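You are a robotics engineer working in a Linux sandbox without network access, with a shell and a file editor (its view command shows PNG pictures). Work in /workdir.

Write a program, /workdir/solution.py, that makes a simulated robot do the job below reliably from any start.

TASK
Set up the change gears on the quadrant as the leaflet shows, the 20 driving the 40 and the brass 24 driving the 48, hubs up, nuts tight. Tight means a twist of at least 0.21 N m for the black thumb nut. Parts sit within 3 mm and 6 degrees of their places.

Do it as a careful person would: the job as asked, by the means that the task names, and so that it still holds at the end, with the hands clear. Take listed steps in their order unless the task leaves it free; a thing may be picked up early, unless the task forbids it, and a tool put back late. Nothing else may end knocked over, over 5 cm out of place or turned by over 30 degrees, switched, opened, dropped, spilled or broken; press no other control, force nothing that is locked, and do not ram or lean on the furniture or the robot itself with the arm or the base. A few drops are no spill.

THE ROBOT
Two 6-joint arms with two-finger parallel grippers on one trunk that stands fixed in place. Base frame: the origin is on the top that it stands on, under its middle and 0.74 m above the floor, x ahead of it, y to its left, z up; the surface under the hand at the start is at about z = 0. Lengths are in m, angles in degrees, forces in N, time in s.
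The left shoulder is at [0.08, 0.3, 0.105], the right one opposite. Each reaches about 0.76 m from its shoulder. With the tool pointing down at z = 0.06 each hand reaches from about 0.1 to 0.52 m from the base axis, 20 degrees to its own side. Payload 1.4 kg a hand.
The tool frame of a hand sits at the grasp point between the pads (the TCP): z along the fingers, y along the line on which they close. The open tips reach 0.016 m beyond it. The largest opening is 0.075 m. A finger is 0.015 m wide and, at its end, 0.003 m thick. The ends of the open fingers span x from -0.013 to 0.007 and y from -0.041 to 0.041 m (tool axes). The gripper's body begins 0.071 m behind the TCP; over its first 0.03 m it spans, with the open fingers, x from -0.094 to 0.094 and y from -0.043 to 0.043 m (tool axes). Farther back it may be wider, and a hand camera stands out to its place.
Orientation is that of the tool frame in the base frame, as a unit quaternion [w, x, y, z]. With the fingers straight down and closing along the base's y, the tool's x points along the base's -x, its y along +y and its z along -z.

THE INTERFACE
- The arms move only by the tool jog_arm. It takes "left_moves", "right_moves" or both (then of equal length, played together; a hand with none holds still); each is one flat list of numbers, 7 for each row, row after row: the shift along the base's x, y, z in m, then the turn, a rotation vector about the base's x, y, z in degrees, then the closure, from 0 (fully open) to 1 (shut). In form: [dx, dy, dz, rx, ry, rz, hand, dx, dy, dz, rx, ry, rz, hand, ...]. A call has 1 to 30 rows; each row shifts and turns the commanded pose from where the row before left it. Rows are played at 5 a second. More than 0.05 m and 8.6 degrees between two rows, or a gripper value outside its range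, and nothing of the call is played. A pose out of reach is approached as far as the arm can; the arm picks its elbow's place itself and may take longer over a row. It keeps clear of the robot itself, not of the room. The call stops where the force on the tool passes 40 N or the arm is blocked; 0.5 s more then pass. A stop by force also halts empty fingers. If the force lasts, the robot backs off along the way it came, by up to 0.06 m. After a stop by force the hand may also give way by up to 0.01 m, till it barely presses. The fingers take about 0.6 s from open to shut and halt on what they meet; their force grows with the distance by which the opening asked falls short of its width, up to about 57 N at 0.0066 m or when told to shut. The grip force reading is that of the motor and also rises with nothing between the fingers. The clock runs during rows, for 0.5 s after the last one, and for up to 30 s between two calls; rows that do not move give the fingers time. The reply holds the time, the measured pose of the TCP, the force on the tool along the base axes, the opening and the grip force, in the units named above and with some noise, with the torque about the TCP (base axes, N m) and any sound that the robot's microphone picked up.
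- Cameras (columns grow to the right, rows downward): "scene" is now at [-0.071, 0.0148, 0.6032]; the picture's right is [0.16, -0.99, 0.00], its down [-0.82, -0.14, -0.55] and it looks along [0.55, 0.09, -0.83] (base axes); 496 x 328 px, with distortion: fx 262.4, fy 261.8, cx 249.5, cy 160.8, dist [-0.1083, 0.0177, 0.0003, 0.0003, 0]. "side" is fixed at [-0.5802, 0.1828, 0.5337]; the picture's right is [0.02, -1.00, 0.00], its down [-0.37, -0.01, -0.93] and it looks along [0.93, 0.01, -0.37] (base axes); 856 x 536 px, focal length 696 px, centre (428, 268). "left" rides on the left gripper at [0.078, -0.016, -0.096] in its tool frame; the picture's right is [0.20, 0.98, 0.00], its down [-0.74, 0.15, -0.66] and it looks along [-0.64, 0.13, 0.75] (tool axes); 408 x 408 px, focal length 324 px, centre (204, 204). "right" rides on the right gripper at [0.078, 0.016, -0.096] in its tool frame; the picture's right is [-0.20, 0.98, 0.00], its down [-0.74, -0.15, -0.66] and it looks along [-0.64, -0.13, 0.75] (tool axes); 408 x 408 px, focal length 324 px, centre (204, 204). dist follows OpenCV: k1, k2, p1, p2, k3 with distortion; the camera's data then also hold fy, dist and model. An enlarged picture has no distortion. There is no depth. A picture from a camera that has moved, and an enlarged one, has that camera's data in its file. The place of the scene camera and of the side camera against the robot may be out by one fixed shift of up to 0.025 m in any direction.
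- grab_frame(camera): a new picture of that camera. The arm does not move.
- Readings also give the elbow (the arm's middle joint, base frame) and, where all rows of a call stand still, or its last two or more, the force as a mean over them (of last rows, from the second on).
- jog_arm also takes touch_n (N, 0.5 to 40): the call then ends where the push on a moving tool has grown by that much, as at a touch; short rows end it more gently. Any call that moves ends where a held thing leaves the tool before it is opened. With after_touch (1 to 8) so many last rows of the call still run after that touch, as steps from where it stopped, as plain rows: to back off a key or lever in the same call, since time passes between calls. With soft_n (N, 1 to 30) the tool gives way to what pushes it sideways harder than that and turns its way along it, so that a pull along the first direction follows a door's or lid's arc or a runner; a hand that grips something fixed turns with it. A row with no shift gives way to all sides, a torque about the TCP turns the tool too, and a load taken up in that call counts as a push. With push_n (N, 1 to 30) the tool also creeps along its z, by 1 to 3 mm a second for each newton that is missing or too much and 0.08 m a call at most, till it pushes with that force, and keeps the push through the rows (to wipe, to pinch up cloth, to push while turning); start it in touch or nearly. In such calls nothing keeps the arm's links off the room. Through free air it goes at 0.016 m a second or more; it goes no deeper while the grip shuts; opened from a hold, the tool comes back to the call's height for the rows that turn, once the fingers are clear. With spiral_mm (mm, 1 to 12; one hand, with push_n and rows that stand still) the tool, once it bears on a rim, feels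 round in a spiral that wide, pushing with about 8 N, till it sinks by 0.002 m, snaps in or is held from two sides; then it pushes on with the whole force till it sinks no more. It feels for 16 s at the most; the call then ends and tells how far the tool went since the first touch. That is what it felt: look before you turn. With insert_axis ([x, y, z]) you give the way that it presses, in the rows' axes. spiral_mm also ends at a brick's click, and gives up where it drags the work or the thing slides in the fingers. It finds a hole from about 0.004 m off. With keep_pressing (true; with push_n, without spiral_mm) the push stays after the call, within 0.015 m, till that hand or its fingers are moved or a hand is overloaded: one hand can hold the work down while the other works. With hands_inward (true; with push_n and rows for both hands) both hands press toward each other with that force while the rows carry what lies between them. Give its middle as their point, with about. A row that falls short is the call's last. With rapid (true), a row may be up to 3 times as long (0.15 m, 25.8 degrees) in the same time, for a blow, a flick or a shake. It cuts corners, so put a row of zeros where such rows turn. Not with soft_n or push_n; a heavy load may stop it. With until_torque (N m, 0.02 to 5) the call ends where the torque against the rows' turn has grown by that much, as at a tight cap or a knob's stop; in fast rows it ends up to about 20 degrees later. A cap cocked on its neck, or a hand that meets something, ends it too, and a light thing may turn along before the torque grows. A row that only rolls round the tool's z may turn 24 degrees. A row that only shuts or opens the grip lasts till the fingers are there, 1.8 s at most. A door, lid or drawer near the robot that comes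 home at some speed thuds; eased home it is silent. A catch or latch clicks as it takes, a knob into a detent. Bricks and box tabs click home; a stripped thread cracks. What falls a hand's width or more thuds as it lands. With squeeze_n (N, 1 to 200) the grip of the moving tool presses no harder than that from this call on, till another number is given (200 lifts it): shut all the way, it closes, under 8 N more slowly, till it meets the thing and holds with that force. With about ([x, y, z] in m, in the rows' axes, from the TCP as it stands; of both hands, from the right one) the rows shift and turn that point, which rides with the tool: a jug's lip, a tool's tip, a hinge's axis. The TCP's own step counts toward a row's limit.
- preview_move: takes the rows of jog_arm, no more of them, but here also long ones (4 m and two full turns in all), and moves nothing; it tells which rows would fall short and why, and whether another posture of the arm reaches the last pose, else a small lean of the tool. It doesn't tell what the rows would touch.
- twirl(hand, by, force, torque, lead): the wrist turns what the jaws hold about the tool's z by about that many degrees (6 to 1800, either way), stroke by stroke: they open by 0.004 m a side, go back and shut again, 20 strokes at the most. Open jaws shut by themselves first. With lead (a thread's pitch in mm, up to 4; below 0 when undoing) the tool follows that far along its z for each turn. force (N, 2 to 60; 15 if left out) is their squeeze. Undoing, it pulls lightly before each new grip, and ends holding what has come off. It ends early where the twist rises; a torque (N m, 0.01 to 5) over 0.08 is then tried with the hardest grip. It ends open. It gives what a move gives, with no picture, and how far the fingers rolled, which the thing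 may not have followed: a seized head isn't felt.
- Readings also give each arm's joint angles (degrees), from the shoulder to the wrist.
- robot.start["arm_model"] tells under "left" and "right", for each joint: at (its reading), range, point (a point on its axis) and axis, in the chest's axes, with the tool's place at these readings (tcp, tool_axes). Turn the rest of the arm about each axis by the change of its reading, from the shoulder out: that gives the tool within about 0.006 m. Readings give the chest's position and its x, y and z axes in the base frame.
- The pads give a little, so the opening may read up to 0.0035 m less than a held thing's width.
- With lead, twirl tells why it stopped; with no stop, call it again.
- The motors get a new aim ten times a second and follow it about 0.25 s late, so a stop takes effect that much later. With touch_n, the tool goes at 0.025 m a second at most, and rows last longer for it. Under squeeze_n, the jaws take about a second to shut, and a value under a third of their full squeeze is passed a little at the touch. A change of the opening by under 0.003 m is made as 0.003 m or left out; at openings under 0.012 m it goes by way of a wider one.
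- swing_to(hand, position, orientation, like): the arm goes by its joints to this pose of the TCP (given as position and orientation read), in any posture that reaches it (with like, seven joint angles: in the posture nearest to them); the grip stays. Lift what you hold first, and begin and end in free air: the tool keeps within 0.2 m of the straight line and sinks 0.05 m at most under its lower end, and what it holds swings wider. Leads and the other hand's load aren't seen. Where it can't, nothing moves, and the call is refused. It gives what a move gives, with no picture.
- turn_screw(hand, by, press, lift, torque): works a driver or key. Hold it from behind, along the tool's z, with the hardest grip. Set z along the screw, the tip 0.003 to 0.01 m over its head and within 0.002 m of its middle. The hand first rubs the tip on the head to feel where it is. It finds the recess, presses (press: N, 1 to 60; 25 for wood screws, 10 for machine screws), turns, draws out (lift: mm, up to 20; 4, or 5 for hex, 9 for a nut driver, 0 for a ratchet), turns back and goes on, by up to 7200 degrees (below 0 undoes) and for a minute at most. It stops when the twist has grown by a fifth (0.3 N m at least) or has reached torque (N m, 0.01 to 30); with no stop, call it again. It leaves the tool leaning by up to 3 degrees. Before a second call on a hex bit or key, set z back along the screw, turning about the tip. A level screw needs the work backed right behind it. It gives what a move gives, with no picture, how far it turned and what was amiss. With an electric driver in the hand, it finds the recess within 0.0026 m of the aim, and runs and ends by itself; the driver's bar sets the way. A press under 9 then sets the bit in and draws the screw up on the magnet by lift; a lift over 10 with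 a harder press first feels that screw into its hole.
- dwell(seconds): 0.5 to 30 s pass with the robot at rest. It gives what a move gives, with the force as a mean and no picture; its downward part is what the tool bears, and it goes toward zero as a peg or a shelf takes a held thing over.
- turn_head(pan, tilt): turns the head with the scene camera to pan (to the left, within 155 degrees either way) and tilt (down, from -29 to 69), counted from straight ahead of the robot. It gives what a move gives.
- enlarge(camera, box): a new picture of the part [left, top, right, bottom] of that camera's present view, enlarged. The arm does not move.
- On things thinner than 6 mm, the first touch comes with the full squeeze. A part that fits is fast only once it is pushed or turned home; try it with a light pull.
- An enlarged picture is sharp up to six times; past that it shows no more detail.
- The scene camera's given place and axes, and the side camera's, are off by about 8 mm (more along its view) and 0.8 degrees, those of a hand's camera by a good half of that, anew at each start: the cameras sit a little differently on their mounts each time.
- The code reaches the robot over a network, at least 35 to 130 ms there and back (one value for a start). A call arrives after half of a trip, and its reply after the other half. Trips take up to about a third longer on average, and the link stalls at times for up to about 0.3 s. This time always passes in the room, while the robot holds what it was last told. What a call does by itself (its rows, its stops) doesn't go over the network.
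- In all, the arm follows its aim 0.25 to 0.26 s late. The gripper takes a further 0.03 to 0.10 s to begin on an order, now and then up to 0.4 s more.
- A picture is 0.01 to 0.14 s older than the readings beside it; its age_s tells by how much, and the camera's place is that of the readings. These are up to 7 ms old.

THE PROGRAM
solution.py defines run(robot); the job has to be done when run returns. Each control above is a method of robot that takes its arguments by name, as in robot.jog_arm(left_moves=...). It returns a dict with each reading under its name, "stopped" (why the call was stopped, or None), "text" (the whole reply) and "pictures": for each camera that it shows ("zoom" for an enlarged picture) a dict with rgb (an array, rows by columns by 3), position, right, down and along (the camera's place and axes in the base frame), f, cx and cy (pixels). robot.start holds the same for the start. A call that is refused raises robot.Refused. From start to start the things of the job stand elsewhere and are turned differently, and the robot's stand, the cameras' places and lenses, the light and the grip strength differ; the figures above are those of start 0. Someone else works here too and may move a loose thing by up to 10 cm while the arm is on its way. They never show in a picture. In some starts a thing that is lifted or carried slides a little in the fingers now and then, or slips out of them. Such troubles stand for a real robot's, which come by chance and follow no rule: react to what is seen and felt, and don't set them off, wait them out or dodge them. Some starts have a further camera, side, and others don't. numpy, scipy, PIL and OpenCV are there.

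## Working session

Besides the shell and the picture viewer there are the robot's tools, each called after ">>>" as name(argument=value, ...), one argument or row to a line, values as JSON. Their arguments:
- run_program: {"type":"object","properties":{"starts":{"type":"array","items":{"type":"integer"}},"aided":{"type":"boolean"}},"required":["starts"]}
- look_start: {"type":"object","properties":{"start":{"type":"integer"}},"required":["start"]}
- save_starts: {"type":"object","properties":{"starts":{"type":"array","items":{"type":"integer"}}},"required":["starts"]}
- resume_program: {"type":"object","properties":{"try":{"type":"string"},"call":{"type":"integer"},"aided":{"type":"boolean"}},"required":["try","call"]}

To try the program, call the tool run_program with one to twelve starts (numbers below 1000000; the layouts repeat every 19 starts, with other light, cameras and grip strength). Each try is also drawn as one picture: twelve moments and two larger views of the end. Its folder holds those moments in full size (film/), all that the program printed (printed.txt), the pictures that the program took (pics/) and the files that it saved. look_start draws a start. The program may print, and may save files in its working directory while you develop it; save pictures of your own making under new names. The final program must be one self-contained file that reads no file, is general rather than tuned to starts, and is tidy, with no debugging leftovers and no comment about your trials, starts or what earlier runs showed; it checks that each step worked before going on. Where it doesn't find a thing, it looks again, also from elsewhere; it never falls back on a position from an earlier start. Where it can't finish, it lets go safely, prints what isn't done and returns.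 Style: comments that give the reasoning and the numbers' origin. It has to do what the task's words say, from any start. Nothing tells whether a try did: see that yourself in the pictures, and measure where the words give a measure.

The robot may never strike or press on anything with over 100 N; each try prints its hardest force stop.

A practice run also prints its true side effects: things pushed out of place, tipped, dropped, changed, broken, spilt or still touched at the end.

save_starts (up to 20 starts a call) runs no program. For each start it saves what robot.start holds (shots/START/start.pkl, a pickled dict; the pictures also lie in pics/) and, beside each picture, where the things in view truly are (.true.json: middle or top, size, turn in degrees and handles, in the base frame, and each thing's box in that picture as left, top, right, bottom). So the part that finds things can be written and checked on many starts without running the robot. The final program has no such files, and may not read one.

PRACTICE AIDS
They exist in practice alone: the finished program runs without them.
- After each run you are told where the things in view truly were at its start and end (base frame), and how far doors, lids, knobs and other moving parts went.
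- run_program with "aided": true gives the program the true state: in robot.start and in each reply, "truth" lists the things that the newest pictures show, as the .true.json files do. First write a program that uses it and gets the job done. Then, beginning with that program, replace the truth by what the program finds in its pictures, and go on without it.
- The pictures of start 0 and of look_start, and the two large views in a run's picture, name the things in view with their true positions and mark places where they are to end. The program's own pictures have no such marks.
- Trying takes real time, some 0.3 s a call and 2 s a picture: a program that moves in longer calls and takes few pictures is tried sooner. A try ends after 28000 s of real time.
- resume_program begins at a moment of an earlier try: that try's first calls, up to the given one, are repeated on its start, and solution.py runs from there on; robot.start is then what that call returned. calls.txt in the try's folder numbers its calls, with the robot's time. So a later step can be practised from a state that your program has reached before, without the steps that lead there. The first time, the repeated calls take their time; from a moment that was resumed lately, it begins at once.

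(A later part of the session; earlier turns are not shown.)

```bash
cd /workdir && cat src/e_arm.py src/f_bench.py
```

```text
# ---------------------------------------------------------------------------
# The arms
# ---------------------------------------------------------------------------

FULL_OPENING = 75.0
# Friction leaves each joint about this far behind its command, as measured in small steps.
SLACK = np.radians([0.2, 0.35, 0.2, 0.2, 0.2, 0.25])
# Doubt about the six joint zeros, the place of the arm's base, and the camera's seat on the hand.
ERROR_SIGMA = np.r_[np.full(6, 1.5 * DEG), 15, 15, 3, 3.5, 3.5, 4.5, np.full(3, 0.4 * DEG)]

# Balls (x, y, z, radius) that fill the hand, in the tool's frame; a finger's y is from its face.
FINGER_BALLS = np.array([(x, y, z, radius) for xs, y, z, radius in [
    ((3.5, -4), 1.3, 10.2, 2.3), ((3, -5, -12), 2.2, 3, 3), ((2, -8, -18), 3, -6, 4), ((1, -12, -25), 4, -17, 5.5),
    ((-1, -18, -36), 7, -31, 8.5), ((-4, -25, -48), 10, -46, 12), ((-8, -40, -72), 12, -60, 16)] for x in xs])
BODY_BALLS = np.array([(x, y, -80, 22) for x in (-74, -44, -14) for y in (-24, 0, 24)]
                      + [(-44, 0, z, 32) for z in (-115, -145, -175)] + [(25, 0, -100, 14), (55, 0, -100, 14)])


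class Arm:
    """One arm. Its postures q are the joint angles as read, which errors turns into true poses."""

    def __init__(self, robot, side):
        self.robot, self.side = robot, side
        sign = 1 if side == "left" else -1
        self.origin = np.array([60.0, 300.0 * sign, 105.1])
        axes = np.array([[0.2028 * sign, 0.9792, 0], [-0.7386, 0.1527 * sign, -0.6566], [-0.6429, 0.1335 * sign, 0.7542]])
        self.given_mount = pose(Rotation.from_matrix(axes.T).as_matrix(), (78.1, -16.4 * sign, -97))
        self.errors = np.zeros(15)
        self.trim = np.eye(4)  # takes out what errors leave over, near where the camera last measured it
        self.sights = []  # (posture or None for the own fingers, known pose, its pose before the camera, weight)
        self.lag = np.zeros(6)  # where in its slack each joint stands
        self.closure, self.held = 0.0, None  # held is a Thing in the tool's frame
        self.read(robot.start)

    def read(self, reply):
        w, x, y, z = reply[self.side + "_orientation"]
        place = 1000 * np.array(reply[self.side + "_position"]) - self.origin
        self.q = joints(pose(Rotation.from_quat([x, y, z, w]).as_matrix(), place))
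        self.opening = 1000 * reply[self.side + "_opening"]
        self.reply = reply

    # -- the model ----------------------------------------------------------

    def tool(self, q=None, errors=None):
        q, errors = self.q if q is None else q, self.errors if errors is None else errors
        return self.trim @ moved(links(q + errors[:6])[3], self.origin + errors[6:9])

    def mount(self, errors=None):
        errors = self.errors if errors is None else errors
        return moved(self.given_mount, errors[9:12], errors[12:])

    def posture(self, T):
        return joints(moved(inv(self.trim) @ T, -self.origin - self.errors[6:9])) - self.errors[:6]

    def true_up(self, view, found, true):
        """Corrects the arm's idea of itself, and the view, so that what was found lies where it truly is."""
        self.trim, view.T = true @ inv(found) @ self.trim, true @ inv(found) @ view.T

    def heading(self, place):
        return np.arctan2(place[1] - self.origin[1], place[0] - self.origin[0])

    def in_hand(self, T=None):
        """The held thing in the world."""
        return Thing(self.held.shape, (self.tool() if T is None else T) @ self.held.T, self.held.turned)

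    def balls(self, q, opening, held=None):
        """Balls that fill the arm, its hand and what it holds."""
        elbow, end, wrist, T = links(q + self.errors[:6])
        hand = [BODY_BALLS, [(*apply(self.mount(), (0, 0, -12)), 19)]]
        hand += [(FINGER_BALLS + (0, opening / 2, 0, 0)) * (1, side, 1, 1) for side in (-1, 1)]
        if held:
            hand += [np.insert(apply(held.T, circle(held.shape.radius - 4, 4)[::5, :3]), 3, 4, axis=1)]
        hand = np.vstack(hand)
        arm = [(*apply(wrist, (-45, 0, 0)), 36), (*end, 45), (*(2 * end + elbow) / 3, 45),
               (*(end + 2 * elbow) / 3, 50), (*elbow, 55), (*elbow * 0.6, 42)]
        balls = np.vstack([np.c_[apply(T, hand[:, :3]), hand[:, 3]], arm])
        return np.c_[apply(self.trim, balls[:, :3] + self.origin + self.errors[6:9]), balls[:, 3]]

    def learn(self, known, view, fit, own=False):
        """Fits errors to all sights so far. known is the true pose of what fit found in view."""
        turn = np.kron(np.eye(2), view.T[:3, :3].T)
        # Play in the gears adds about 0.4 mm and 0.1 degrees that no fixed error explains.
        doubt = turn @ fit.covariance @ turn.T + np.diag(np.repeat([0.2 if own else 0.4, 0.1 * DEG], 3) ** 2)
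        self.sights.append((None if own else self.q, known, inv(view.T) @ fit.T, np.linalg.cholesky(np.linalg.inv(doubt)).T))

        def misses(x):
            rows = [x]
            for q, T, seen, weight in self.sights:
                camera = self.mount(x * ERROR_SIGMA)
                miss = weight @ offset(seen, inv(camera if q is None else self.tool(q, x * ERROR_SIGMA) @ camera) @ T)
                rows.append(miss / (1 + miss @ miss / 25) ** 0.4)  # a wrong sight counts for little
            return np.concatenate(rows)

        self.errors = least_squares(misses, self.errors / ERROR_SIGMA, method="lm").x * ERROR_SIGMA

    # -- seeing -------------------------------------------------------------

    def finger_hulls(self):
        return [np.array(finger(FINGER_BACK + FINGER_FRONT + FINGER_ROOT, side, self.opening)) for side in (-1, 1)]

    def look(self, points=None):
        """A view from the hand with the fingers covered, enlarged to the points if there are any."""
        T = self.tool() @ self.mount()
        if points is None:
            picture = self.robot.grab_frame(camera=self.side)["pictures"][self.side]
        else:
            picture = zoom_in(self.robot, self.side, View(self.robot.start["pictures"][self.side], T), points)
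        view = View(picture, T)
        view.cover([apply(self.tool(), hull) for hull in self.finger_hulls()])
        return view

    def study_fingers(self):
        """Finds the camera's seat on the hand from the outline of the fingers."""
        view = View(self.robot.grab_frame(camera=self.side)["pictures"][self.side], self.mount())
        outline = [line(*finger(FINGER_BACK[::-1] + FINGER_FRONT, side, self.opening)) for side in (-1, 1)]
        sigma = np.array([6, 6, 6, 0.005, 0.005, 0.005])
        fit = locate(view, [Thing(Shape("fingers", marks=outline), np.eye(4), True)], np.eye(4), sigma)
        if fit.share > 0.3:
            self.learn(np.eye(4), view, fit, own=True)

    # -- moving -------------------------------------------------------------

    def play(self, postures, **options):
        """One call with a row for each posture. Rows add up, so they are counted from where the arm is."""
        poses = [links(q)[3] for q in (self.q, *postures)]
        rows = [np.r_[offset(A, B) * np.repeat([0.001, 1 / DEG], 3), self.closure] for A, B in zip(poses, poses[1:])]
        self.read(self.robot.jog_arm(**{self.side + "_moves": np.concatenate(rows).tolist()}, **options))
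        self.lag = np.clip(self.lag + postures[-1] - self.q, -SLACK, SLACK)
        if self.reply["stopped"]:
            self.lag[:] = 0
            raise Trouble(f"the {self.side} arm stopped: {self.reply['stopped']}")

    def follow(self, postures, pace=30.0):
        """Goes through the postures, starting and ending gently, at up to pace mm a row."""
        path = np.array([self.q, *postures])
        # A radian of each joint counts as the lever with which it moves the hand.
        length = np.r_[0, np.cumsum(np.linalg.norm(np.diff(path, axis=0) * [750, 750, 520, 330, 280, 260], axis=1) + 1e-6)]
        count = int(1.5 * length[-1] / pace) + 1
        t = np.linspace(0, 1, count + 1)[1:]
        steps = np.array([np.interp(length[-1] * t * t * (3 - 2 * t), length, angles) for angles in path.T]).T
        for first in range(0, count, 30):
            self.play(steps[first:first + 30])

    def settle(self, T, within=0.6, tries=6):
        """Small steps until the tool is read at T. A joint that turns back first has its slack taken up."""
        for _ in range(tries):
            miss = offset(self.tool(), T)
            if np.linalg.norm(miss * [1, 1, 1, 50, 50, 50]) < within:
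                break
            step = self.posture(T) - self.q
            worth = np.abs(step) > 0.15 * DEG
            self.follow([self.q + 0.8 * step + 0.5 * worth * (np.sign(step) * SLACK - self.lag)])

    def line_to(self, *corners, pace=10.0):
        """Takes the tool along straight lines through the poses."""
        postures = []
        for start, end in zip((self.tool(), *corners), corners):
            way = offset(start, end)
            count = int(np.linalg.norm(way * [1, 1, 1, 100, 100, 100]) / 8) + 1
            postures += [self.posture(moved(start, *np.split(way * (k + 1) / count, 2))) for k in range(count)]
        self.follow(postures, pace)

    def press_down(self, depth):
        """Goes down by depth, or until it is held up. Returns how much of the way is left."""
        # The shoulder's slack has to be taken up first; past that the arm pushes with about 0.4 N a mm.
        slack = 2 * SLACK[1] * apart(self.tool()[:3, 3], self.origin)
        goal, behind = self.tool()[2, 3] - depth, 0.0
        while behind < slack + 6 and (left := self.tool()[2, 3] - goal) > 0.5:
            step = min(left + 1.5, 5)
            self.line_to(moved(self.tool(), -step * UP), pace=4)
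            behind += step - (left - self.tool()[2, 3] + goal)
        if behind > slack:  # takes the push off again
            self.line_to(moved(self.tool(), (behind - slack) * UP), pace=4)
        return self.tool()[2, 3] - goal

    def turn_about(self, point, angle):
        self.line_to(upright(point, angle) @ inv(upright(point)) @ self.tool(), pace=6)

    def wiggle(self, point, radius, angle):
        """Bears down a little, and takes the point twice round a small circle while turning to and fro."""
        start, t = inv(upright(point)) @ self.tool(), np.linspace(0, 2 * np.pi, 25)[1:]
        swell = np.minimum(1, np.minimum(t, 2 * np.pi - t) / 0.6)
        shifts = np.c_[radius * np.cos(2 * t), radius * np.sin(2 * t), -4 + 0 * t] * swell[:, None]
        self.play([self.posture(upright(point + shift, angle * np.sin(a)) @ start) for shift, a in zip(shifts, t)])

    def set_fingers(self, opening, **options):
        self.closure = float(np.clip(1 - opening / FULL_OPENING, 0, 1))
        self.play([self.q] * 3, **options)


def zoom_in(robot, camera, view, points):
    """An enlarged picture of the points. view gives the camera's lens and its present pose."""
    u = view.pixels(points)
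    # Past six times an enlarged picture shows no more detail.
    size = view.size * np.clip((np.ptp(u, axis=0) / view.size).max(), 1 / 6, 1)
    corner = np.clip((u.min(0) + u.max(0) - size) / 2, 0, view.size - size)
    return robot.enlarge(camera=camera, box=[int(v) for v in (*corner, *(corner + size))])["pictures"]["zoom"]


class Obstacles:
    """Things as solids that reach down to the table."""

    def __init__(self, things):
        solids = [(inv(thing.T @ solid[0]), solid[1:]) for thing in things for solid in thing.shape.solids]
        self.frames, self.sizes = (np.array(column) for column in zip(*solids))

    def gaps(self, balls):
        """For each solid, its distance from the nearest ball."""
        p = balls[:, :3] @ self.frames[:, :3, :3].transpose(0, 2, 1) + self.frames[:, None, :3, 3]
        side = np.abs(p[..., :2]) - self.sizes[:, None, :2]
        beside = np.linalg.norm(np.maximum(side, 0), axis=2) + np.minimum(side.max(2), 0) - self.sizes[:, None, 2]
        above = p[..., 2] - self.sizes[:, None, 4]
        gap = np.hypot(np.maximum(beside, 0), np.maximum(above, 0)) + np.minimum(np.maximum(beside, above), 0)
        return (gap - balls[:, 3]).min(1)
# ---------------------------------------------------------------------------
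# The bench: what stands where, and how the arms get about
# ---------------------------------------------------------------------------

STOCK = {GEAR_48: 1, GEAR_40: 1, GEAR_32: 1, GEAR_24: 1, GEAR_20: 1, BUSH: 3, SPACER: 2, NUT: 3, WASHER: 3}
PARKED = {"left": np.radians([85, 0, 80, 80, 0, 0]), "right": np.radians([8, -18, 90, 80, 0, 0])}
HEAD_TURNS = [(12, 57), (-25, 62), (45, 57)]  # pan, tilt; the first takes in the whole bench


def given_pose(picture):
    axes = np.array([picture["right"], picture["down"], picture["along"]])
    return pose(Rotation.from_matrix(axes.T).as_matrix(), 1000 * np.array(picture["position"]))


def around(thing, margin):
    points = np.vstack(thing.hulls())
    return np.vstack([points + margin * step for step in (*np.eye(3), *-np.eye(3))])


class Bench:
    """The world's frame is the base frame as the head sees it, set so that the quadrant stands upright."""

    def __init__(self, robot):
        self.robot = robot
        self.left, self.right = Arm(robot, "left"), Arm(robot, "right")
        self.quadrant = self.table = self.strip = None
        self.head_error = np.eye(4)
        self.furniture, self.loose = [], []
        self.stacks = {stud: [] for stud in STUDS}

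    def assembly(self):
        return quadrant_things(self.quadrant) + [part for stack in self.stacks.values() for part in stack]

    def robot_things(self, arms):
        """The mast, the arms' feet, and the given arms as posts."""
        shift = self.left.errors[6:9] * (1, 1, 0)
        things = [Thing(MAST, upright(shift))] + [Thing(ARM_FOOT, upright(shift + (60, y, 0))) for y in (-300, 300)]
        for arm in arms:
            slabs = [(upright((x, y, 0)), 0, 0, r, z - r, z + r) for x, y, z, r in arm.balls(arm.q, arm.opening) if r > 8]
            things.append(Thing(Shape("arm", slabs=slabs), np.eye(4)))
        return things

    def obstacles(self, arm, without=(), also=()):
        things = self.assembly() + self.furniture + self.loose + [self.strip] * bool(self.strip) + list(also)
        things += self.robot_things([self.right if arm is self.left else self.left])
        return Obstacles([thing for thing in things if thing not in without])

    def on_table(self, place, margin=0.0):
        return cv2.pointPolygonTest(self.table, (float(place[0]), float(place[1])), True) > margin

    # -- travelling ---------------------------------------------------------

    def travel(self, arm, T, margin=14.0):
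        """Takes the tool to T by the first way that keeps the margin, else by the clearest."""
        if apart(T[:3, 3], arm.tool()[:3, 3]) > 130:
            arm.trim = np.eye(4)
        obstacles = self.obstacles(arm, also=[Thing(LAYER, np.eye(4))])

        def gaps(q):
            return obstacles.gaps(arm.balls(q, arm.opening, arm.held))

        def raised(q, angle):
            return q - np.radians([0, angle, 0, 0, 0, 0])

        def tucked(q):
            return np.r_[q[0], np.radians([-12, 80, 80, 0]), q[5]]

        start, goal = arm.q, arm.posture(T)
        # What an end of the way is close to may stay that close.
        wanted = np.minimum(margin, np.minimum(gaps(start), gaps(goal)) - 1)
        ways = [[], [raised(start, 6), raised(goal, 6)], [raised(start, 14), raised(goal, 14)]]
        ways += [[raised(start, a), *middle, raised(goal, b)]
                 for middle in ([tucked(start), tucked(goal)], [tucked((start + goal) / 2)], [tucked(start)], [tucked(goal)])
                 for a, b in ((8, 8), (0, 8), (8, 0), (0, 0))]
        best = (-np.inf, None)
        for way in ways:
            path = [start, *way, goal]
            spare = min((gaps(a + (b - a) * t) - wanted).min() for a, b in zip(path, path[1:])
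                        for t in np.linspace(0, 1, 2 + int(np.abs(b - a).max() / (2 * DEG))))
            best = max(best, (spare, path[1:]), key=lambda pair: pair[0])
            if spare >= 0:
                break
        if best[0] < -margin / 2:
            raise Trouble(f"the {arm.side} arm has no clear way")
        arm.follow(best[1])

    def park(self, arm):
        """The left arm leaves the head's view. The right one only draws in, as a wall may be beside it."""
        self.travel(arm, arm.tool(PARKED[arm.side]))

    # -- the view from the head ---------------------------------------------

    def head_view(self, pan, tilt):
        self.robot.turn_head(pan=pan, tilt=tilt)
        h, w = self.robot.start["pictures"]["scene"]["rgb"].shape[:2]
        boxes = [(0, 0, w, h)] + [(x, y, x + 0.3 * w, y + 0.3 * h)
                                  for y in np.linspace(0, 0.7 * h, 4) for x in np.linspace(0, 0.7 * w, 4)]
        whole, *tiles = [self.robot.enlarge(camera="scene", box=[int(v) for v in box])["pictures"]["zoom"] for box in boxes]
        return View(stitch(whole, tiles, 3.2), self.head_error @ given_pose(whole))

    def get_bearings(self):
        """Finds the quadrant, the leaflet, the walls and the parts."""
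        # Nothing is known yet, so the left hand rises before it swings aside.
        risen = self.left.q - np.radians([0, 14, 0, 0, 0, 0])
        self.left.follow([risen, np.r_[risen[0], PARKED["left"][1:]], PARKED["left"]])
        for pan, tilt in HEAD_TURNS:
            view = self.head_view(pan, tilt)
            fit = find_quadrant(view)
            if fit and fit.share > 0.4:
                break
        else:
            raise Trouble("the quadrant was not found")
        self.quadrant = upright((*fit.T[:2, 3], COLLAR_Z), yaw_of(fit.T))
        self.head_error = self.quadrant @ inv(fit.T)
        view.T = self.head_error @ view.T
        self.table = find_table(view)
        self.furniture = find_leaflet(view)
        # A wall may rise behind any long edge of the cloth on the far side.
        for a, b in zip(self.table, np.roll(self.table, -1, 0)):
            outwards = np.arctan2(a[0] - b[0], b[1] - a[1])
            if apart(a, b) > 150 and abs(outwards) < 70 * DEG:
                self.furniture.append(Thing(WALL, upright((*a, 0), outwards)))
        self.take_stock(view)

    def take_stock(self, view, afresh=True):
        """Enters the loose things in view; if afresh, in place of those known so far."""
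        solid = self.assembly() + self.robot_things([self.left, self.right] if afresh else [])
        for thing in solid + [thing for thing in self.furniture if thing.shape is LEAFLET]:
            view.cover(thing.hulls())

        def on_cloth(place, give):
            return self.on_table(place, 15 - give) and place[0] < 850

        def on_strip(place, give):
            return self.strip and (np.abs(apply(inv(self.strip.T), place)[:2]) < np.array([60, 10]) + give).all()

        if afresh:
            self.loose = []
            self.strip = find_strip(view, on_cloth) or self.strip
        found = [(score + 1, thing) for score, thing in sightings(view, WASHER, on_strip, PEG_SEAT) if score > 0.6]
        for shape in STOCK:
            found += [pair for pair in sightings(view, shape, on_cloth) if pair[0] > 0.55 and shade_fits(view, pair[1])]
        in_use = self.assembly() + [arm.held for arm in (self.left, self.right) if arm.held]
        for _, thing in sorted(found, key=lambda pair: -pair[0]):
            if (sum(known.shape is thing.shape for known in self.loose + in_use) < STOCK[thing.shape]
                    and all(apart(thing.place, known.place) > thing.shape.radius + known.shape.radius - 6 for known in self.loose)
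                    and (thing.place[2] > 0 or not on_strip(thing.place, 15))):
                thing.surveyed = afresh
                self.loose.append(thing)

    # -- the view from the hands --------------------------------------------

    def viewpoints(self, arm, point, distance, turns, pitches, margin):
        """Clear tool poses from which the camera sees the point from that distance, past the fingers."""
        # That is 30 degrees from the fingers' direction, in the upper half of the picture.
        spot = arm.mount()[:3, 3] * (1, 0.3, 1) + distance * np.array([-np.sin(30 * DEG), 0, np.cos(30 * DEG)])
        obstacles = self.obstacles(arm, also=[Thing(LAYER, np.eye(4))])
        for turn, pitch in itertools.product(turns, pitches):
            R = hand_axes(arm.heading(point) + turn, pitch * DEG)
            q = arm.posture(pose(R, point - R @ spot))
            if joint_margin(q) > 4 * DEG and obstacles.gaps(arm.balls(q, arm.opening)).min() > margin:
                yield arm.tool(q)

    def sight_assembly(self, arm, shift_doubt, turn_doubt, stud="B", hidden=()):
        """Fits the quadrant and its parts in the hand's view. Returns the view, the stud's frame and the fit."""
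        things = self.assembly()
        view = arm.look(np.vstack([around(thing, 6 + 2 * shift_doubt) for thing in things[1:]]))
        for thing in hidden:
            view.cover(thing.hulls())
        T = self.quadrant @ upright(STUDS[stud])
        return view, T, locate(view, things, T, np.repeat([shift_doubt, turn_doubt], 3))

    def calibrate(self, arm):
        """Learns where the hand truly is, from views of the quadrant in very different postures."""
        middle = self.quadrant[:3, 3] + 20 * UP
        arm.set_fingers(FULL_OPENING)
        good = 0
        for turn, pitches in ((0, (25, 35, 45, 55, 65)), (-35, (25, 40, 55)), (-80, (15, 30)), (-45, (55, 45, 65)),
                              (0, (55, 65, 45)), (45, (55, 45, 65)), (80, (15, 30)), (35, (15, 25, 40))):
            # Until two views are in, the hand may be some centimetres from where it is thought to be.
            margin, doubts = (35, (25, 2.5 * DEG)) if good == 0 else (30, (10, 1.5 * DEG)) if good < 3 else (20, (6, DEG))
            post = next((T for distance in (270, 310, 360) for T in
                         self.viewpoints(arm, middle, distance, [turn * DEG], pitches, margin)), None)
            if post is None:
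                continue
            self.travel(arm, post, margin)
            arm.study_fingers()
            view, T, fit = self.sight_assembly(arm, *doubts)
            if fit.share > 0.35:
                arm.learn(T, view, fit)
                good += 1
        if good < 2:
            raise Trouble(f"the {arm.side} hand's camera did not find the quadrant")
```

```bash
cd /workdir && cat src/g_hands.py src/h_job.py
```

```text
# ---------------------------------------------------------------------------
# Picking parts up and putting them down
# ---------------------------------------------------------------------------

LIFT = 62.0  # takes a part and the fingers above all loose parts
GRASP_PITCHES = np.radians([8, 16, 25, 35, 44, 50])  # the far parts can only be reached with a leaning hand


def grasp_pose(part, yaw, pitch):
    """The more the hand leans, the nearer the part's axis comes to the lowest corner of the tips."""
    R, x = hand_axes(yaw, pitch), np.interp(pitch, [8 * DEG, 45 * DEG], [-2.5 if part.shape is NUT else -1, TIP_X])
    return pose(R, part.place + UP * (part.shape.grip_z + (TIP_X - x) * np.sin(pitch)) - R @ (x, 0, TIP_Z))


def above(T, height):
    return moved(T, UP * height)


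def hook_pose(part, yaw, pitch):
    """The shut tips 4 mm deep in the part's bore, with the hand rolled so that its camera is off the table."""
    R = hand_axes(yaw, pitch) @ rot(100 * DEG * UP)
    return pose(R, part.place + UP * (part.shape.height - 4) - R @ (0, 0, TIP_Z - 2))


def drawn_back(T, height):
    """Above T, and back along the fingers so far that the camera has the whole part in view."""
    return moved(T, height * (UP - 0.6 * T[:3, 2] * (1, 1, 0) / -T[2, 2]))


def lifted(T, height):
    """Straight above T; but an arm that is stretched out can only rise by drawing back."""
    return drawn_back(T, height) if T[2, 2] > -np.cos(40 * DEG) else above(T, height)


def locate_part(view, part, sigma, others=()):
    """Fits a part among others that stay put. A gear's teeth only tell its yaw to within a tooth."""
    teeth = part.shape.teeth
    turns = np.arange(-3, 3) * np.pi / 3 / teeth if teeth and not part.turned else (0.0,)
    view.others = others
    return locate(view, [Thing(part.shape, part.T, bool(teeth))], part.T, np.array(sigma), turns)


class Hands(Bench):

    def awkwardness(self, arm, poses, obstacles, opening, held=None):
        """0 for poses with ample room in the joints and round the hand, infinite for impossible ones."""
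        postures = [arm.posture(T) for T in poses]
        margin = min(joint_margin(q) for q in postures) / DEG
        if margin < 2.5:
            return np.inf
        balls = np.vstack([arm.balls(q, opening, held) for q in postures])
        bulky = balls[balls[:, 3] > 10]  # all but the fingers, which are meant to come near the table
        gap = min(obstacles.gaps(balls).min(), (bulky[:, 2] - bulky[:, 3]).min())
        if gap < 2:
            return np.inf
        return 0.4 * max(0, 7 - margin) + 0.5 * max(0, 12 - gap) + (postures[0][5] / (70 * DEG)) ** 2

    def grasps(self, arm, part):
        """Costs and tool poses for gripping the part, the cheapest first."""
        on_strip = part.shape is WASHER and part.place[2] > PEG_SEAT / 2
        obstacles = self.obstacles(arm, [part, self.strip] if on_strip else [part])
        found = []
        for pitch, turn in itertools.product(GRASP_PITCHES, np.arange(-120, 121, 10) * DEG):
            yaw = arm.heading(part.place) + turn
            T = grasp_pose(part, yaw, pitch)
            cost = pitch / (12 * DEG) + self.awkwardness(
                arm, [T, lifted(T, 25), lifted(T, LIFT), drawn_back(T, LIFT)], obstacles, part.shape.width + 14)
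            if part.shape is BUSH:  # more than 37 degrees from the hand's plane, the key meets a pad
                cost += 0.15 * max(0, abs(wrap(yaw - yaw_of(part.T), np.pi)) / DEG - 25) * part.turned
            rim = circle(part.shape.radius - 1, 0)[::3, :4] * (1, 1, 1, 0)
            swept = np.vstack([rim + (*part.place + lifted(T, z)[:3, 3] - T[:3, 3], 0) for z in (10, 20, 40)])
            if cost < np.inf:
                found.append((cost + 10 * (obstacles.gaps(swept).min() < 0), T))
        return sorted(found, key=lambda pair: pair[0])

    # -- finding parts ------------------------------------------------------

    def missing(self):
        known = self.loose + self.assembly() + [arm.held for arm in (self.left, self.right) if arm.held]
        return [shape for shape, count in STOCK.items()
                if shape is not GEAR_32 and sum(thing.shape is shape for thing in known) < count]

    def search_bench(self, with_head=True):
        """Looks for the parts that are not accounted for: from the head, then with a hand round the quadrant."""
        arm = self.left
        if with_head and self.missing():
            self.park(arm)
            self.take_stock(self.head_view(*HEAD_TURNS[0]))
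        for (x, y), turn in itertools.product([(30, -50), (0, 0), (-110, -60), (110, 0), (60, -130)], (0, -75, 75)):
            if not self.missing():
                return
            spot = apply(self.quadrant, (x, y, -COLLAR_Z))
            post = next(self.viewpoints(arm, spot, 270, [turn * DEG], (0, 8, 16, 25), 15), None)
            if post is not None:
                self.travel(arm, post)
                self.take_stock(arm.look(), afresh=False)
        for turn in HEAD_TURNS[1:]:
            if self.missing():
                self.park(arm)
                self.take_stock(self.head_view(*turn), afresh=False)

    def examine(self, arm, part):
        """Measures the part from the hand. If it is gone, the search for it begins."""
        wide = arm.look()
        for thing in self.assembly():
            wide.cover(thing.hulls())
        sight = (part.place - wide.eye) / np.linalg.norm(part.place - wide.eye)

        def aside(place):
            """The way from the part to the place, without its share along the line of sight."""
            return np.cross(sight, np.cross(place - part.place, sight))

        found = sightings(wide, part.shape, lambda place, give: np.linalg.norm(aside(place)) < 18 + give, part.place[2])
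        if found and found[0][0] > 0.3:
            near = Thing(part.shape, moved(part.T, aside(found[0][1].place)))
            view = arm.look(around(near, 7))
            others = [thing for thing in self.assembly() + self.loose if thing is not part]
            for doubt in (3.5, 9):
                fit = locate_part(view, near, (doubt, doubt, doubt, 0.005, 0.005, 0.02), others)
                if fit.share > 0.33:
                    self.note_key(view, part, fit)
                    if not part.surveyed:
                        part.T[:2, 3] = fit.T[:2, 3]
                    arm.true_up(view, pose(p=fit.T[:3, 3]), pose(p=part.place))
                    return
        self.loose.remove(part)
        self.take_stock(wide, afresh=False)
        self.search_bench()
        raise Trouble(f"the {part.shape.name} is not where it was")

    @staticmethod
    def note_key(view, part, fit):
        if part.shape in (NUT, WASHER):
            return
        yaw = key_yaw(view, Thing(part.shape, fit.seeming))
        if yaw is not None or part.turned and part.shape.teeth:
            part.T, part.turned = upright(part.place, yaw_of(fit.T) if yaw is None else yaw), True
        elif part.shape is BUSH and not part.turned:  # a key that cannot be made out is on the far side
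            part.T = upright(part.place, np.arctan2(*(part.place - view.eye)[1::-1]))

    # -- gripping -----------------------------------------------------------

    def take(self, arm, part, T):
        """From above the part: grips it with the tool at T, and lifts it."""
        shape = part.shape
        arm.line_to(lifted(T, 25), pace=15)
        arm.settle(lifted(T, 25), 1.5, 2)
        arm.line_to(T, pace=6)
        arm.settle(T, 1.0, 4)
        arm.set_fingers(0, squeeze_n=shape.squeeze)
        # The pads give, so the opening reads up to 3.5 mm less than the width.
        if not shape.width - 5 < arm.opening < shape.width + 4.5:
            arm.set_fingers(shape.width + 14)
            arm.line_to(lifted(T, LIFT))
            raise Trouble(f"the fingers did not get hold of the {shape.name}")
        # The flat pads centre the part and set its axis parallel to them.
        grip = inv(arm.tool()) @ part.T
        grip = moved(grip, (0, -grip[1, 3], 0), np.cross(grip[:3, 2], grip[:3, 2] * (1, 0, 1)))
        arm.held = Thing(shape, grip, part.turned)
        self.loose.remove(part)
        arm.line_to(lifted(T, 20), pace=6)
        arm.line_to(lifted(T, LIFT))
        arm.settle(lifted(T, LIFT), 4, 2)
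        self.check_grip(arm)

    def check_grip(self, arm):
        """Measures how the part sits between the fingers; it may have slid."""
        held = arm.held
        if arm.opening > held.shape.width - 5:
            view = arm.look(around(arm.in_hand(), 6))
            view.T = arm.mount()
            for doubt, tilt in ((1.2, 1.5), (4, 6)):
                fit = locate_part(view, held, (doubt, 0.5, doubt, 0.4 * DEG, tilt * DEG, 0.7 * DEG))
                if fit.share > 0.35:
                    held.T = fit.T
                    return
        else:
            arm.held = None
        raise Trouble(f"the {held.shape.name} is not seen in the hand")

    def let_go(self, arm, rise):
        """Opens the fingers a little and takes them straight up."""
        width, arm.held = arm.held.shape.width, None
        arm.set_fingers(width + 12)
        arm.line_to(above(arm.tool(), rise))

    # -- bringing parts nearer ----------------------------------------------

    def drag(self, part):
        """Draws a part that is too far to be gripped 60 mm nearer, by its bore."""
        arm = self.left
        obstacles = self.obstacles(arm, [part])
        options = []
        for pitch, turn in itertools.product(np.radians([45, 50, 55, 60]), np.radians([0, -10, 10, -20, 20])):
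            yaw = arm.heading(part.place) + turn
            way = -60 * np.array([np.cos(yaw), np.sin(yaw), 0])
            T = hook_pose(part, yaw, pitch)
            room = obstacles.gaps(np.array([(*part.place + way * k / 3, part.shape.radius) for k in (1, 2, 3)])).min()
            cost = self.awkwardness(arm, [T, above(T, 12), drawn_back(T, LIFT), moved(T, way)], obstacles, 0)
            options.append((cost + pitch / (10 * DEG) + abs(turn) + max(0, 10 - room), yaw, pitch, way))
        cost, yaw, pitch, way = min(options, key=lambda option: option[0])
        if cost == np.inf or part.shape is BUSH:  # a bush would topple
            raise Trouble(f"neither hand can get at the {part.shape.name}")
        arm.set_fingers(0, squeeze_n=10)
        self.travel(arm, drawn_back(hook_pose(part, yaw, pitch), LIFT))
        self.examine(arm, part)
        T = hook_pose(part, yaw, pitch)
        arm.line_to(above(T, 12))
        arm.settle(above(T, 12), 1.5, 3)
        arm.press_down(16)
        # Aiming low keeps the soft arm bearing on the bore's rim with a few newtons.
        arm.line_to(moved(arm.tool(), -15 * UP), moved(arm.tool(), way - 15 * UP), pace=4)
        part.T, part.surveyed = moved(part.T, (arm.tool()[:3, 3] - T[:3, 3]) * (1, 1, 0)), False
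        arm.line_to(drawn_back(arm.tool(), LIFT))

    def free_spots(self, arm, origin, key=None):
        """Costs and poses for the held part, on free cloth where the left hand can grip it from any side."""
        shape, found = arm.held.shape, []
        obstacles = self.obstacles(arm)
        crowd = Obstacles(self.finished() + self.furniture + self.loose + self.robot_things([]) + [self.strip] * bool(self.strip))
        for radius, heading in itertools.product(range(230, 411, 20), np.arange(-80, 60, 5) * DEG):
            spot = self.left.origin * (1, 1, 0) + radius * np.array([np.cos(heading), np.sin(heading), 0])
            room = crowd.gaps(np.array([[*spot, shape.radius]])).min()
            if room > 18 and self.on_table(spot, shape.radius + 40):
                found.append((0.1 * max(0, 50 - room) + apart(spot, origin) / 150 + ((radius - 320) / 80) ** 2, spot))
        options = []
        for cost, spot in sorted(found, key=lambda pair: pair[0]):
            for yaw in np.arange(0, 360, 20) * DEG:
                T = upright(spot, yaw) @ inv(arm.held.T)
                extra = self.awkwardness(arm, [T, above(T, 25), above(T, LIFT)], obstacles, shape.width + 12)
                if extra < np.inf:
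                    options.append((cost + extra + (0 if key is None else abs(wrap(yaw - key))), upright(spot, yaw)))
            if len(options) > 60:
                break
        return sorted(options, key=lambda pair: pair[0])

    def put_down(self, arm, key=None):
        """Stands the held part on a free spot. Returns it."""
        spots = self.free_spots(arm, arm.in_hand().place, key)
        if not spots:
            raise Trouble(f"there is no free spot for the {arm.held.shape.name}")
        spot = spots[0][1]
        self.travel(arm, above(spot @ inv(arm.held.T), LIFT))
        self.check_grip(arm)
        T = spot @ inv(arm.held.T)
        arm.line_to(above(T, LIFT - 6))
        arm.settle(above(T, LIFT - 6), 3, 2)
        arm.line_to(above(T, 45))
        if arm.press_down(45 + 12) > 12 + 7:
            arm.line_to(above(T, LIFT))
            self.loose.append(Thing(UNKNOWN, spot))
            raise Trouble("something is in the way on the table")
        part = arm.in_hand()
        part.T = upright(part.place * (1, 1, 0), yaw_of(part.T))
        self.loose.append(part)
        self.let_go(arm, LIFT)
        return part
# ---------------------------------------------------------------------------
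# The job
# ---------------------------------------------------------------------------

# The leaflet's steps 2 to 8. Stud A is 60 mm from the middle stud B (20 + 40 teeth), and C 72 mm (24 + 48).
STEPS = ([(BUSH, stud) for stud in "ABC"]
         + [(GEAR_20, "A"), (SPACER, "C"), (GEAR_40, "B"), (SPACER, "A"), (GEAR_24, "B"), (GEAR_48, "C")]
         + [(WASHER, stud) for stud in "ABC"] + [(NUT, stud) for stud in "ABC"])
SEATS = [0.0, 4.0, 24.0, 44.0, 49.0]  # heights above the collar, from the bush up to the nut
DRIVERS = {GEAR_40: GEAR_20, GEAR_48: GEAR_24}
HOVER = STUD_TOP + 14


class Job(Hands):

    def stud_pose(self, stud, height, yaw):
        return upright(apply(self.quadrant, STUDS[stud]) + UP * height, yaw)

    def finished(self):
        """The assembly as it will be."""
        return quadrant_things(self.quadrant) + [
            Thing(shape, self.stud_pose(stud, SEATS[level], 0))
            for stud in STUDS for level, shape in enumerate(shape for shape, at in STEPS if at == stud)]

    def key(self, shape, stud):
        """The yaw that the part needs on the stud, or None if any will do."""
        return yaw_of(self.stacks[stud][0].T) if shape.teeth or shape is SPACER else None

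    def seating(self, held, stud):
        """The cost and the yaw of the best way to put the held part on the stud."""
        arm, key = self.left, self.key(held.shape, stud)
        own = self.stud_pose(stud, 0, 0)[:3, 3]
        obstacles = self.obstacles(arm, [t for t in self.assembly() if t.shape is not PLATE and apart(t.place, own) < 5])
        options = []
        for yaw in np.arange(0, 360, 15) * DEG if key is None or not held.turned else [key]:
            poses = [self.stud_pose(stud, z, yaw) @ inv(held.T) for z in (SEATS[len(self.stacks[stud])], HOVER)]
            cost = self.awkwardness(arm, poses, obstacles, held.shape.width + 12)
            if held.shape is BUSH:  # the key has to be seen later, so it had better face the robot
                cost += 1 + np.cos(yaw - arm.heading(own))
            options.append((cost, yaw))
        return min(options)

    def plan(self, part, stud, inertia=0.0):
        """The arm and the grasp for the part, and whether it can go on the stud from that grasp.

        inertia is the cost of turning the hand by a radian from where it is.
        """
        def grasps_of(arm):
            return sorted([(cost + inertia * np.linalg.norm(offset(arm.tool(), T)[3:]), T)
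                           for cost, T in self.grasps(arm, part)], key=lambda pair: pair[0])

        grasps = grasps_of(self.left)
        best = (np.inf, None)
        for cost, T in grasps:
            if stud and cost < best[0] and T[2, 2] < -np.cos(27 * DEG):
                cost += self.seating(Thing(part.shape, inv(T) @ part.T, part.turned), stud)[0]
                best = min(best, (cost, T), key=lambda pair: pair[0])
        if best[0] < (np.inf if part.relays > 1 else 9 + inertia):
            return self.left, best[1], True
        options = [(cost, self.left, T) for cost, T in grasps[:1]]
        if not options or options[0][0] > 7 + inertia:
            options += [(cost + 3, self.right, T) for cost, T in grasps_of(self.right)[:1]]
        return (*min(options, key=lambda option: option[0], default=(0, None, None))[1:], False)

    def pick(self, part, stud):
        """Picks the part up, for the stud if it can. Returns the arm, and whether it could."""
        arm, T, direct = self.plan(part, stud)
        if arm is None:
            self.drag(part)
            arm, T, direct = self.plan(part, stud)
        if arm is None:
            raise Trouble(f"the {part.shape.name} is still out of reach")
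        if arm is self.right:
            self.park(self.left)
            if not arm.sights:
                arm.origin = arm.origin + self.left.errors[6:9]
                self.calibrate(arm)
        arm.set_fingers(part.shape.width + 14)
        for looks in range(5):
            self.travel(arm, drawn_back(T, LIFT))
            self.examine(arm, part)
            if direct and not part.turned and self.key(part.shape, stud) is not None:
                self.find_keyway(arm, part)
            planned, T, direct = self.plan(part, stud, 1 + 2 * looks)
            if planned is not arm:
                raise Trouble(f"the {part.shape.name} needs the other hand")
            miss = offset(arm.tool(), drawn_back(T, LIFT))
            if np.linalg.norm(miss[:3]) < 20 and np.linalg.norm(miss[3:]) < 13 * DEG:
                self.take(arm, part, T)
                return arm, direct
        raise Trouble(f"no steady grasp was found for the {part.shape.name}")

    def find_keyway(self, arm, part):
        for turn in np.radians([60, -60, 0, 100, -100]):
            post = next(self.viewpoints(arm, part.place + 15 * UP, 195, [turn], (0, 10, 20), 10), None)
            if post is not None:
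                self.travel(arm, post)
                self.examine(arm, part)
                if part.turned:
                    return
        raise Trouble(f"the keyway of the {part.shape.name} was not seen")

    def relay(self, arm, part, key=None):
        self.put_down(arm, key if arm.held.turned else None).relays = part.relays + 1
        if arm is self.right:
            self.park(arm)

    def fetch(self, shape, stud):
        """Ends with such a part in the left hand, held so that it can go on the stud."""
        while True:
            parts = [part for part in self.loose if part.shape is shape]
            if not parts:
                self.search_bench()
                raise Trouble(f"no {shape.name} was found")
            part = min(parts, key=lambda part: (-part.relays, apart(part.place, self.quadrant[:3, 3])))
            if part.relays > 3:
                raise Trouble(f"the {shape.name} cannot be turned the right way")
            arm, direct = self.pick(part, stud)
            if direct:
                return
            self.relay(arm, part, self.key(shape, stud))

    # -- looking at the assembly --------------------------------------------

    def inspect(self, stud):
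        """Measures the key's direction on the stud and the turn of its gears. Returns how high its last part sits."""
        arm, stack = self.left, self.stacks[stud]
        bush, part = stack[0], stack[-1]
        arm.set_fingers(FULL_OPENING)
        # The camera is behind the hand, so it faces the key when the hand points the opposite way.
        facing = wrap(yaw_of(bush.T) + np.pi - arm.heading(bush.place)) if len(stack) < 3 else 0.0
        turns = sorted(np.arange(-105, 106, 35) * DEG, key=lambda turn: abs(wrap(turn - facing)) + 0.3 * abs(turn))
        for turn in turns[:1] + turns[2::2] + turns[1::2]:
            post = next(self.viewpoints(arm, bush.place + 28 * UP, 205, [turn], (20, 12, 30), 12), None)
            if post is None:
                continue
            self.travel(arm, post)
            stack.pop()
            view, T, fit = self.sight_assembly(arm, 3, 0.7 * DEG, stud, [part])
            others = self.assembly()
            stack.append(part)
            if fit.share < 0.3:
                continue
            arm.true_up(view, fit.T, T)
            view = arm.look(np.vstack([around(thing, 5) for thing in (bush, part)]))
            seated = Thing(part.shape, self.stud_pose(stud, SEATS[len(stack) - 1], yaw_of(part.T)))
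            fit = locate_part(view, seated, (0.6, 0.6, 5, 0.01, 0.01, 0.02), others)
            if fit.share < 0.3:
                continue
            part.T = upright((*seated.place[:2], fit.T[2, 3]), yaw_of(fit.T))
            if len(stack) < 3:
                fit = locate_part(view, bush, (0.5, 0.5, 0.5, 0.005, 0.005, 0.02), [t for t in self.assembly() if t is not bush])
                yaw = key_yaw(view, Thing(BUSH, fit.seeming), stack[1:])
                if yaw is None:
                    continue
                bush.T = upright(bush.place, yaw)
            return part.place[2] - seated.place[2]
        raise Trouble(f"stud {stud} could not be made out")

    def share_in_view(self, arm, T):
        """How much of the assembly the camera would see past the held part with the tool at T."""
        view = View(self.robot.start["pictures"][arm.side], T @ arm.mount())
        view.cover([apply(T, hull) for hull in arm.finger_hulls()] + arm.in_hand(T).hulls())
        return view.shows(view.pixels(visible_edges(self.assembly(), view.eye)[:, :3])).mean()

    def take_aim(self, arm, stud, T):
        """Brings the tool to T, and trues the arm up on the stud while it bears its load."""
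        obstacles = self.obstacles(arm)
        stops = [T]
        if self.share_in_view(arm, T) < 0.3:  # a large gear hides the quadrant, so it stops beside it first
            beside = [moved(T, np.cross(T[:3, 1], UP) * x + T[:3, 1] * y) for x in (0, -40, 40) for y in (-110, -80, 80, 110)]
            beside = [P for P in beside if self.awkwardness(arm, [P], obstacles, arm.opening, arm.held) < 5]
            stops = sorted(beside, key=lambda P: -self.share_in_view(arm, P))[:1] + stops
        doubts, seen = (3.5, 0.8 * DEG), False
        arm.trim = np.eye(4)
        for stop in stops:
            self.travel(arm, stop)
            arm.settle(stop, 3, 2)
            self.check_grip(arm)
            view, frame, fit = self.sight_assembly(arm, *doubts, stud, [arm.in_hand()])
            if fit.share > 0.3:
                arm.true_up(view, fit.T, frame)
                doubts, seen = (1.0, 0.2 * DEG), True
        if not seen:
            raise Trouble(f"stud {stud} was not seen from the hand")

    # -- mounting -----------------------------------------------------------

    def meshing_yaw(self, shape, stud, yaw):
        """The yaw nearest to the given one at which a gap of the gear faces a tooth of its driver."""
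        driver = next(thing for thing in self.assembly() if thing.shape is DRIVERS[shape])
        line = np.arctan2(*(self.stud_pose(stud, 0, 0)[:3, 3] - driver.place)[1::-1])
        phase = driver.shape.teeth * (yaw_of(driver.T) - line) + shape.teeth * (yaw - line - np.pi) - np.pi
        return yaw - wrap(phase) / shape.teeth

    def mount(self, stud):
        """Slides the held part down the stud, and lets go when it is home."""
        arm, stack = self.left, self.stacks[stud]
        shape, seat = arm.held.shape, SEATS[len(stack)]
        cost, yaw = self.seating(arm.held, stud)
        self.take_aim(arm, stud, self.stud_pose(stud, HOVER, yaw) @ inv(arm.held.T))

        def tool_at(height):
            return self.stud_pose(stud, height, yaw) @ inv(arm.held.T)

        def height():
            return arm.in_hand().place[2] - COLLAR_Z

        def slide_to(level):
            for attempt in range(8):
                arm.press_down(height() - level + 1)
                if height() < level + (4.5 if shape is WASHER else 1.8):
                    return
                arm.wiggle(arm.in_hand().place, 1 + 0.25 * attempt, (3 + attempt) * DEG * (self.key(shape, stud) is not None))
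            arm.line_to(tool_at(HOVER), pace=6)
            raise Trouble(f"the {shape.name} sticks on stud {stud}")

        # Washers and nuts first meet the thread, the other parts the shoulder or the bush's top.
        entry = STUD_TOP if shape in (WASHER, NUT) else SHOULDER_Z
        for level in sorted({STUD_TOP + 5, entry + 5}, reverse=True):
            arm.line_to(tool_at(level), pace=6)
            arm.settle(tool_at(level), 1.0, 4)
        if shape in DRIVERS:
            slide_to(seat + TEETH_TOP + 2.5)
            arm.turn_about(arm.in_hand().place, self.meshing_yaw(shape, stud, yaw) - yaw)
        slide_to(seat)
        yaw = yaw_of(arm.in_hand().T)
        stack.append(Thing(shape, self.stud_pose(stud, seat, yaw), bool(shape.teeth)))
        self.let_go(arm, max(15, STUD_TOP + 8 - seat - shape.grip_z))
```

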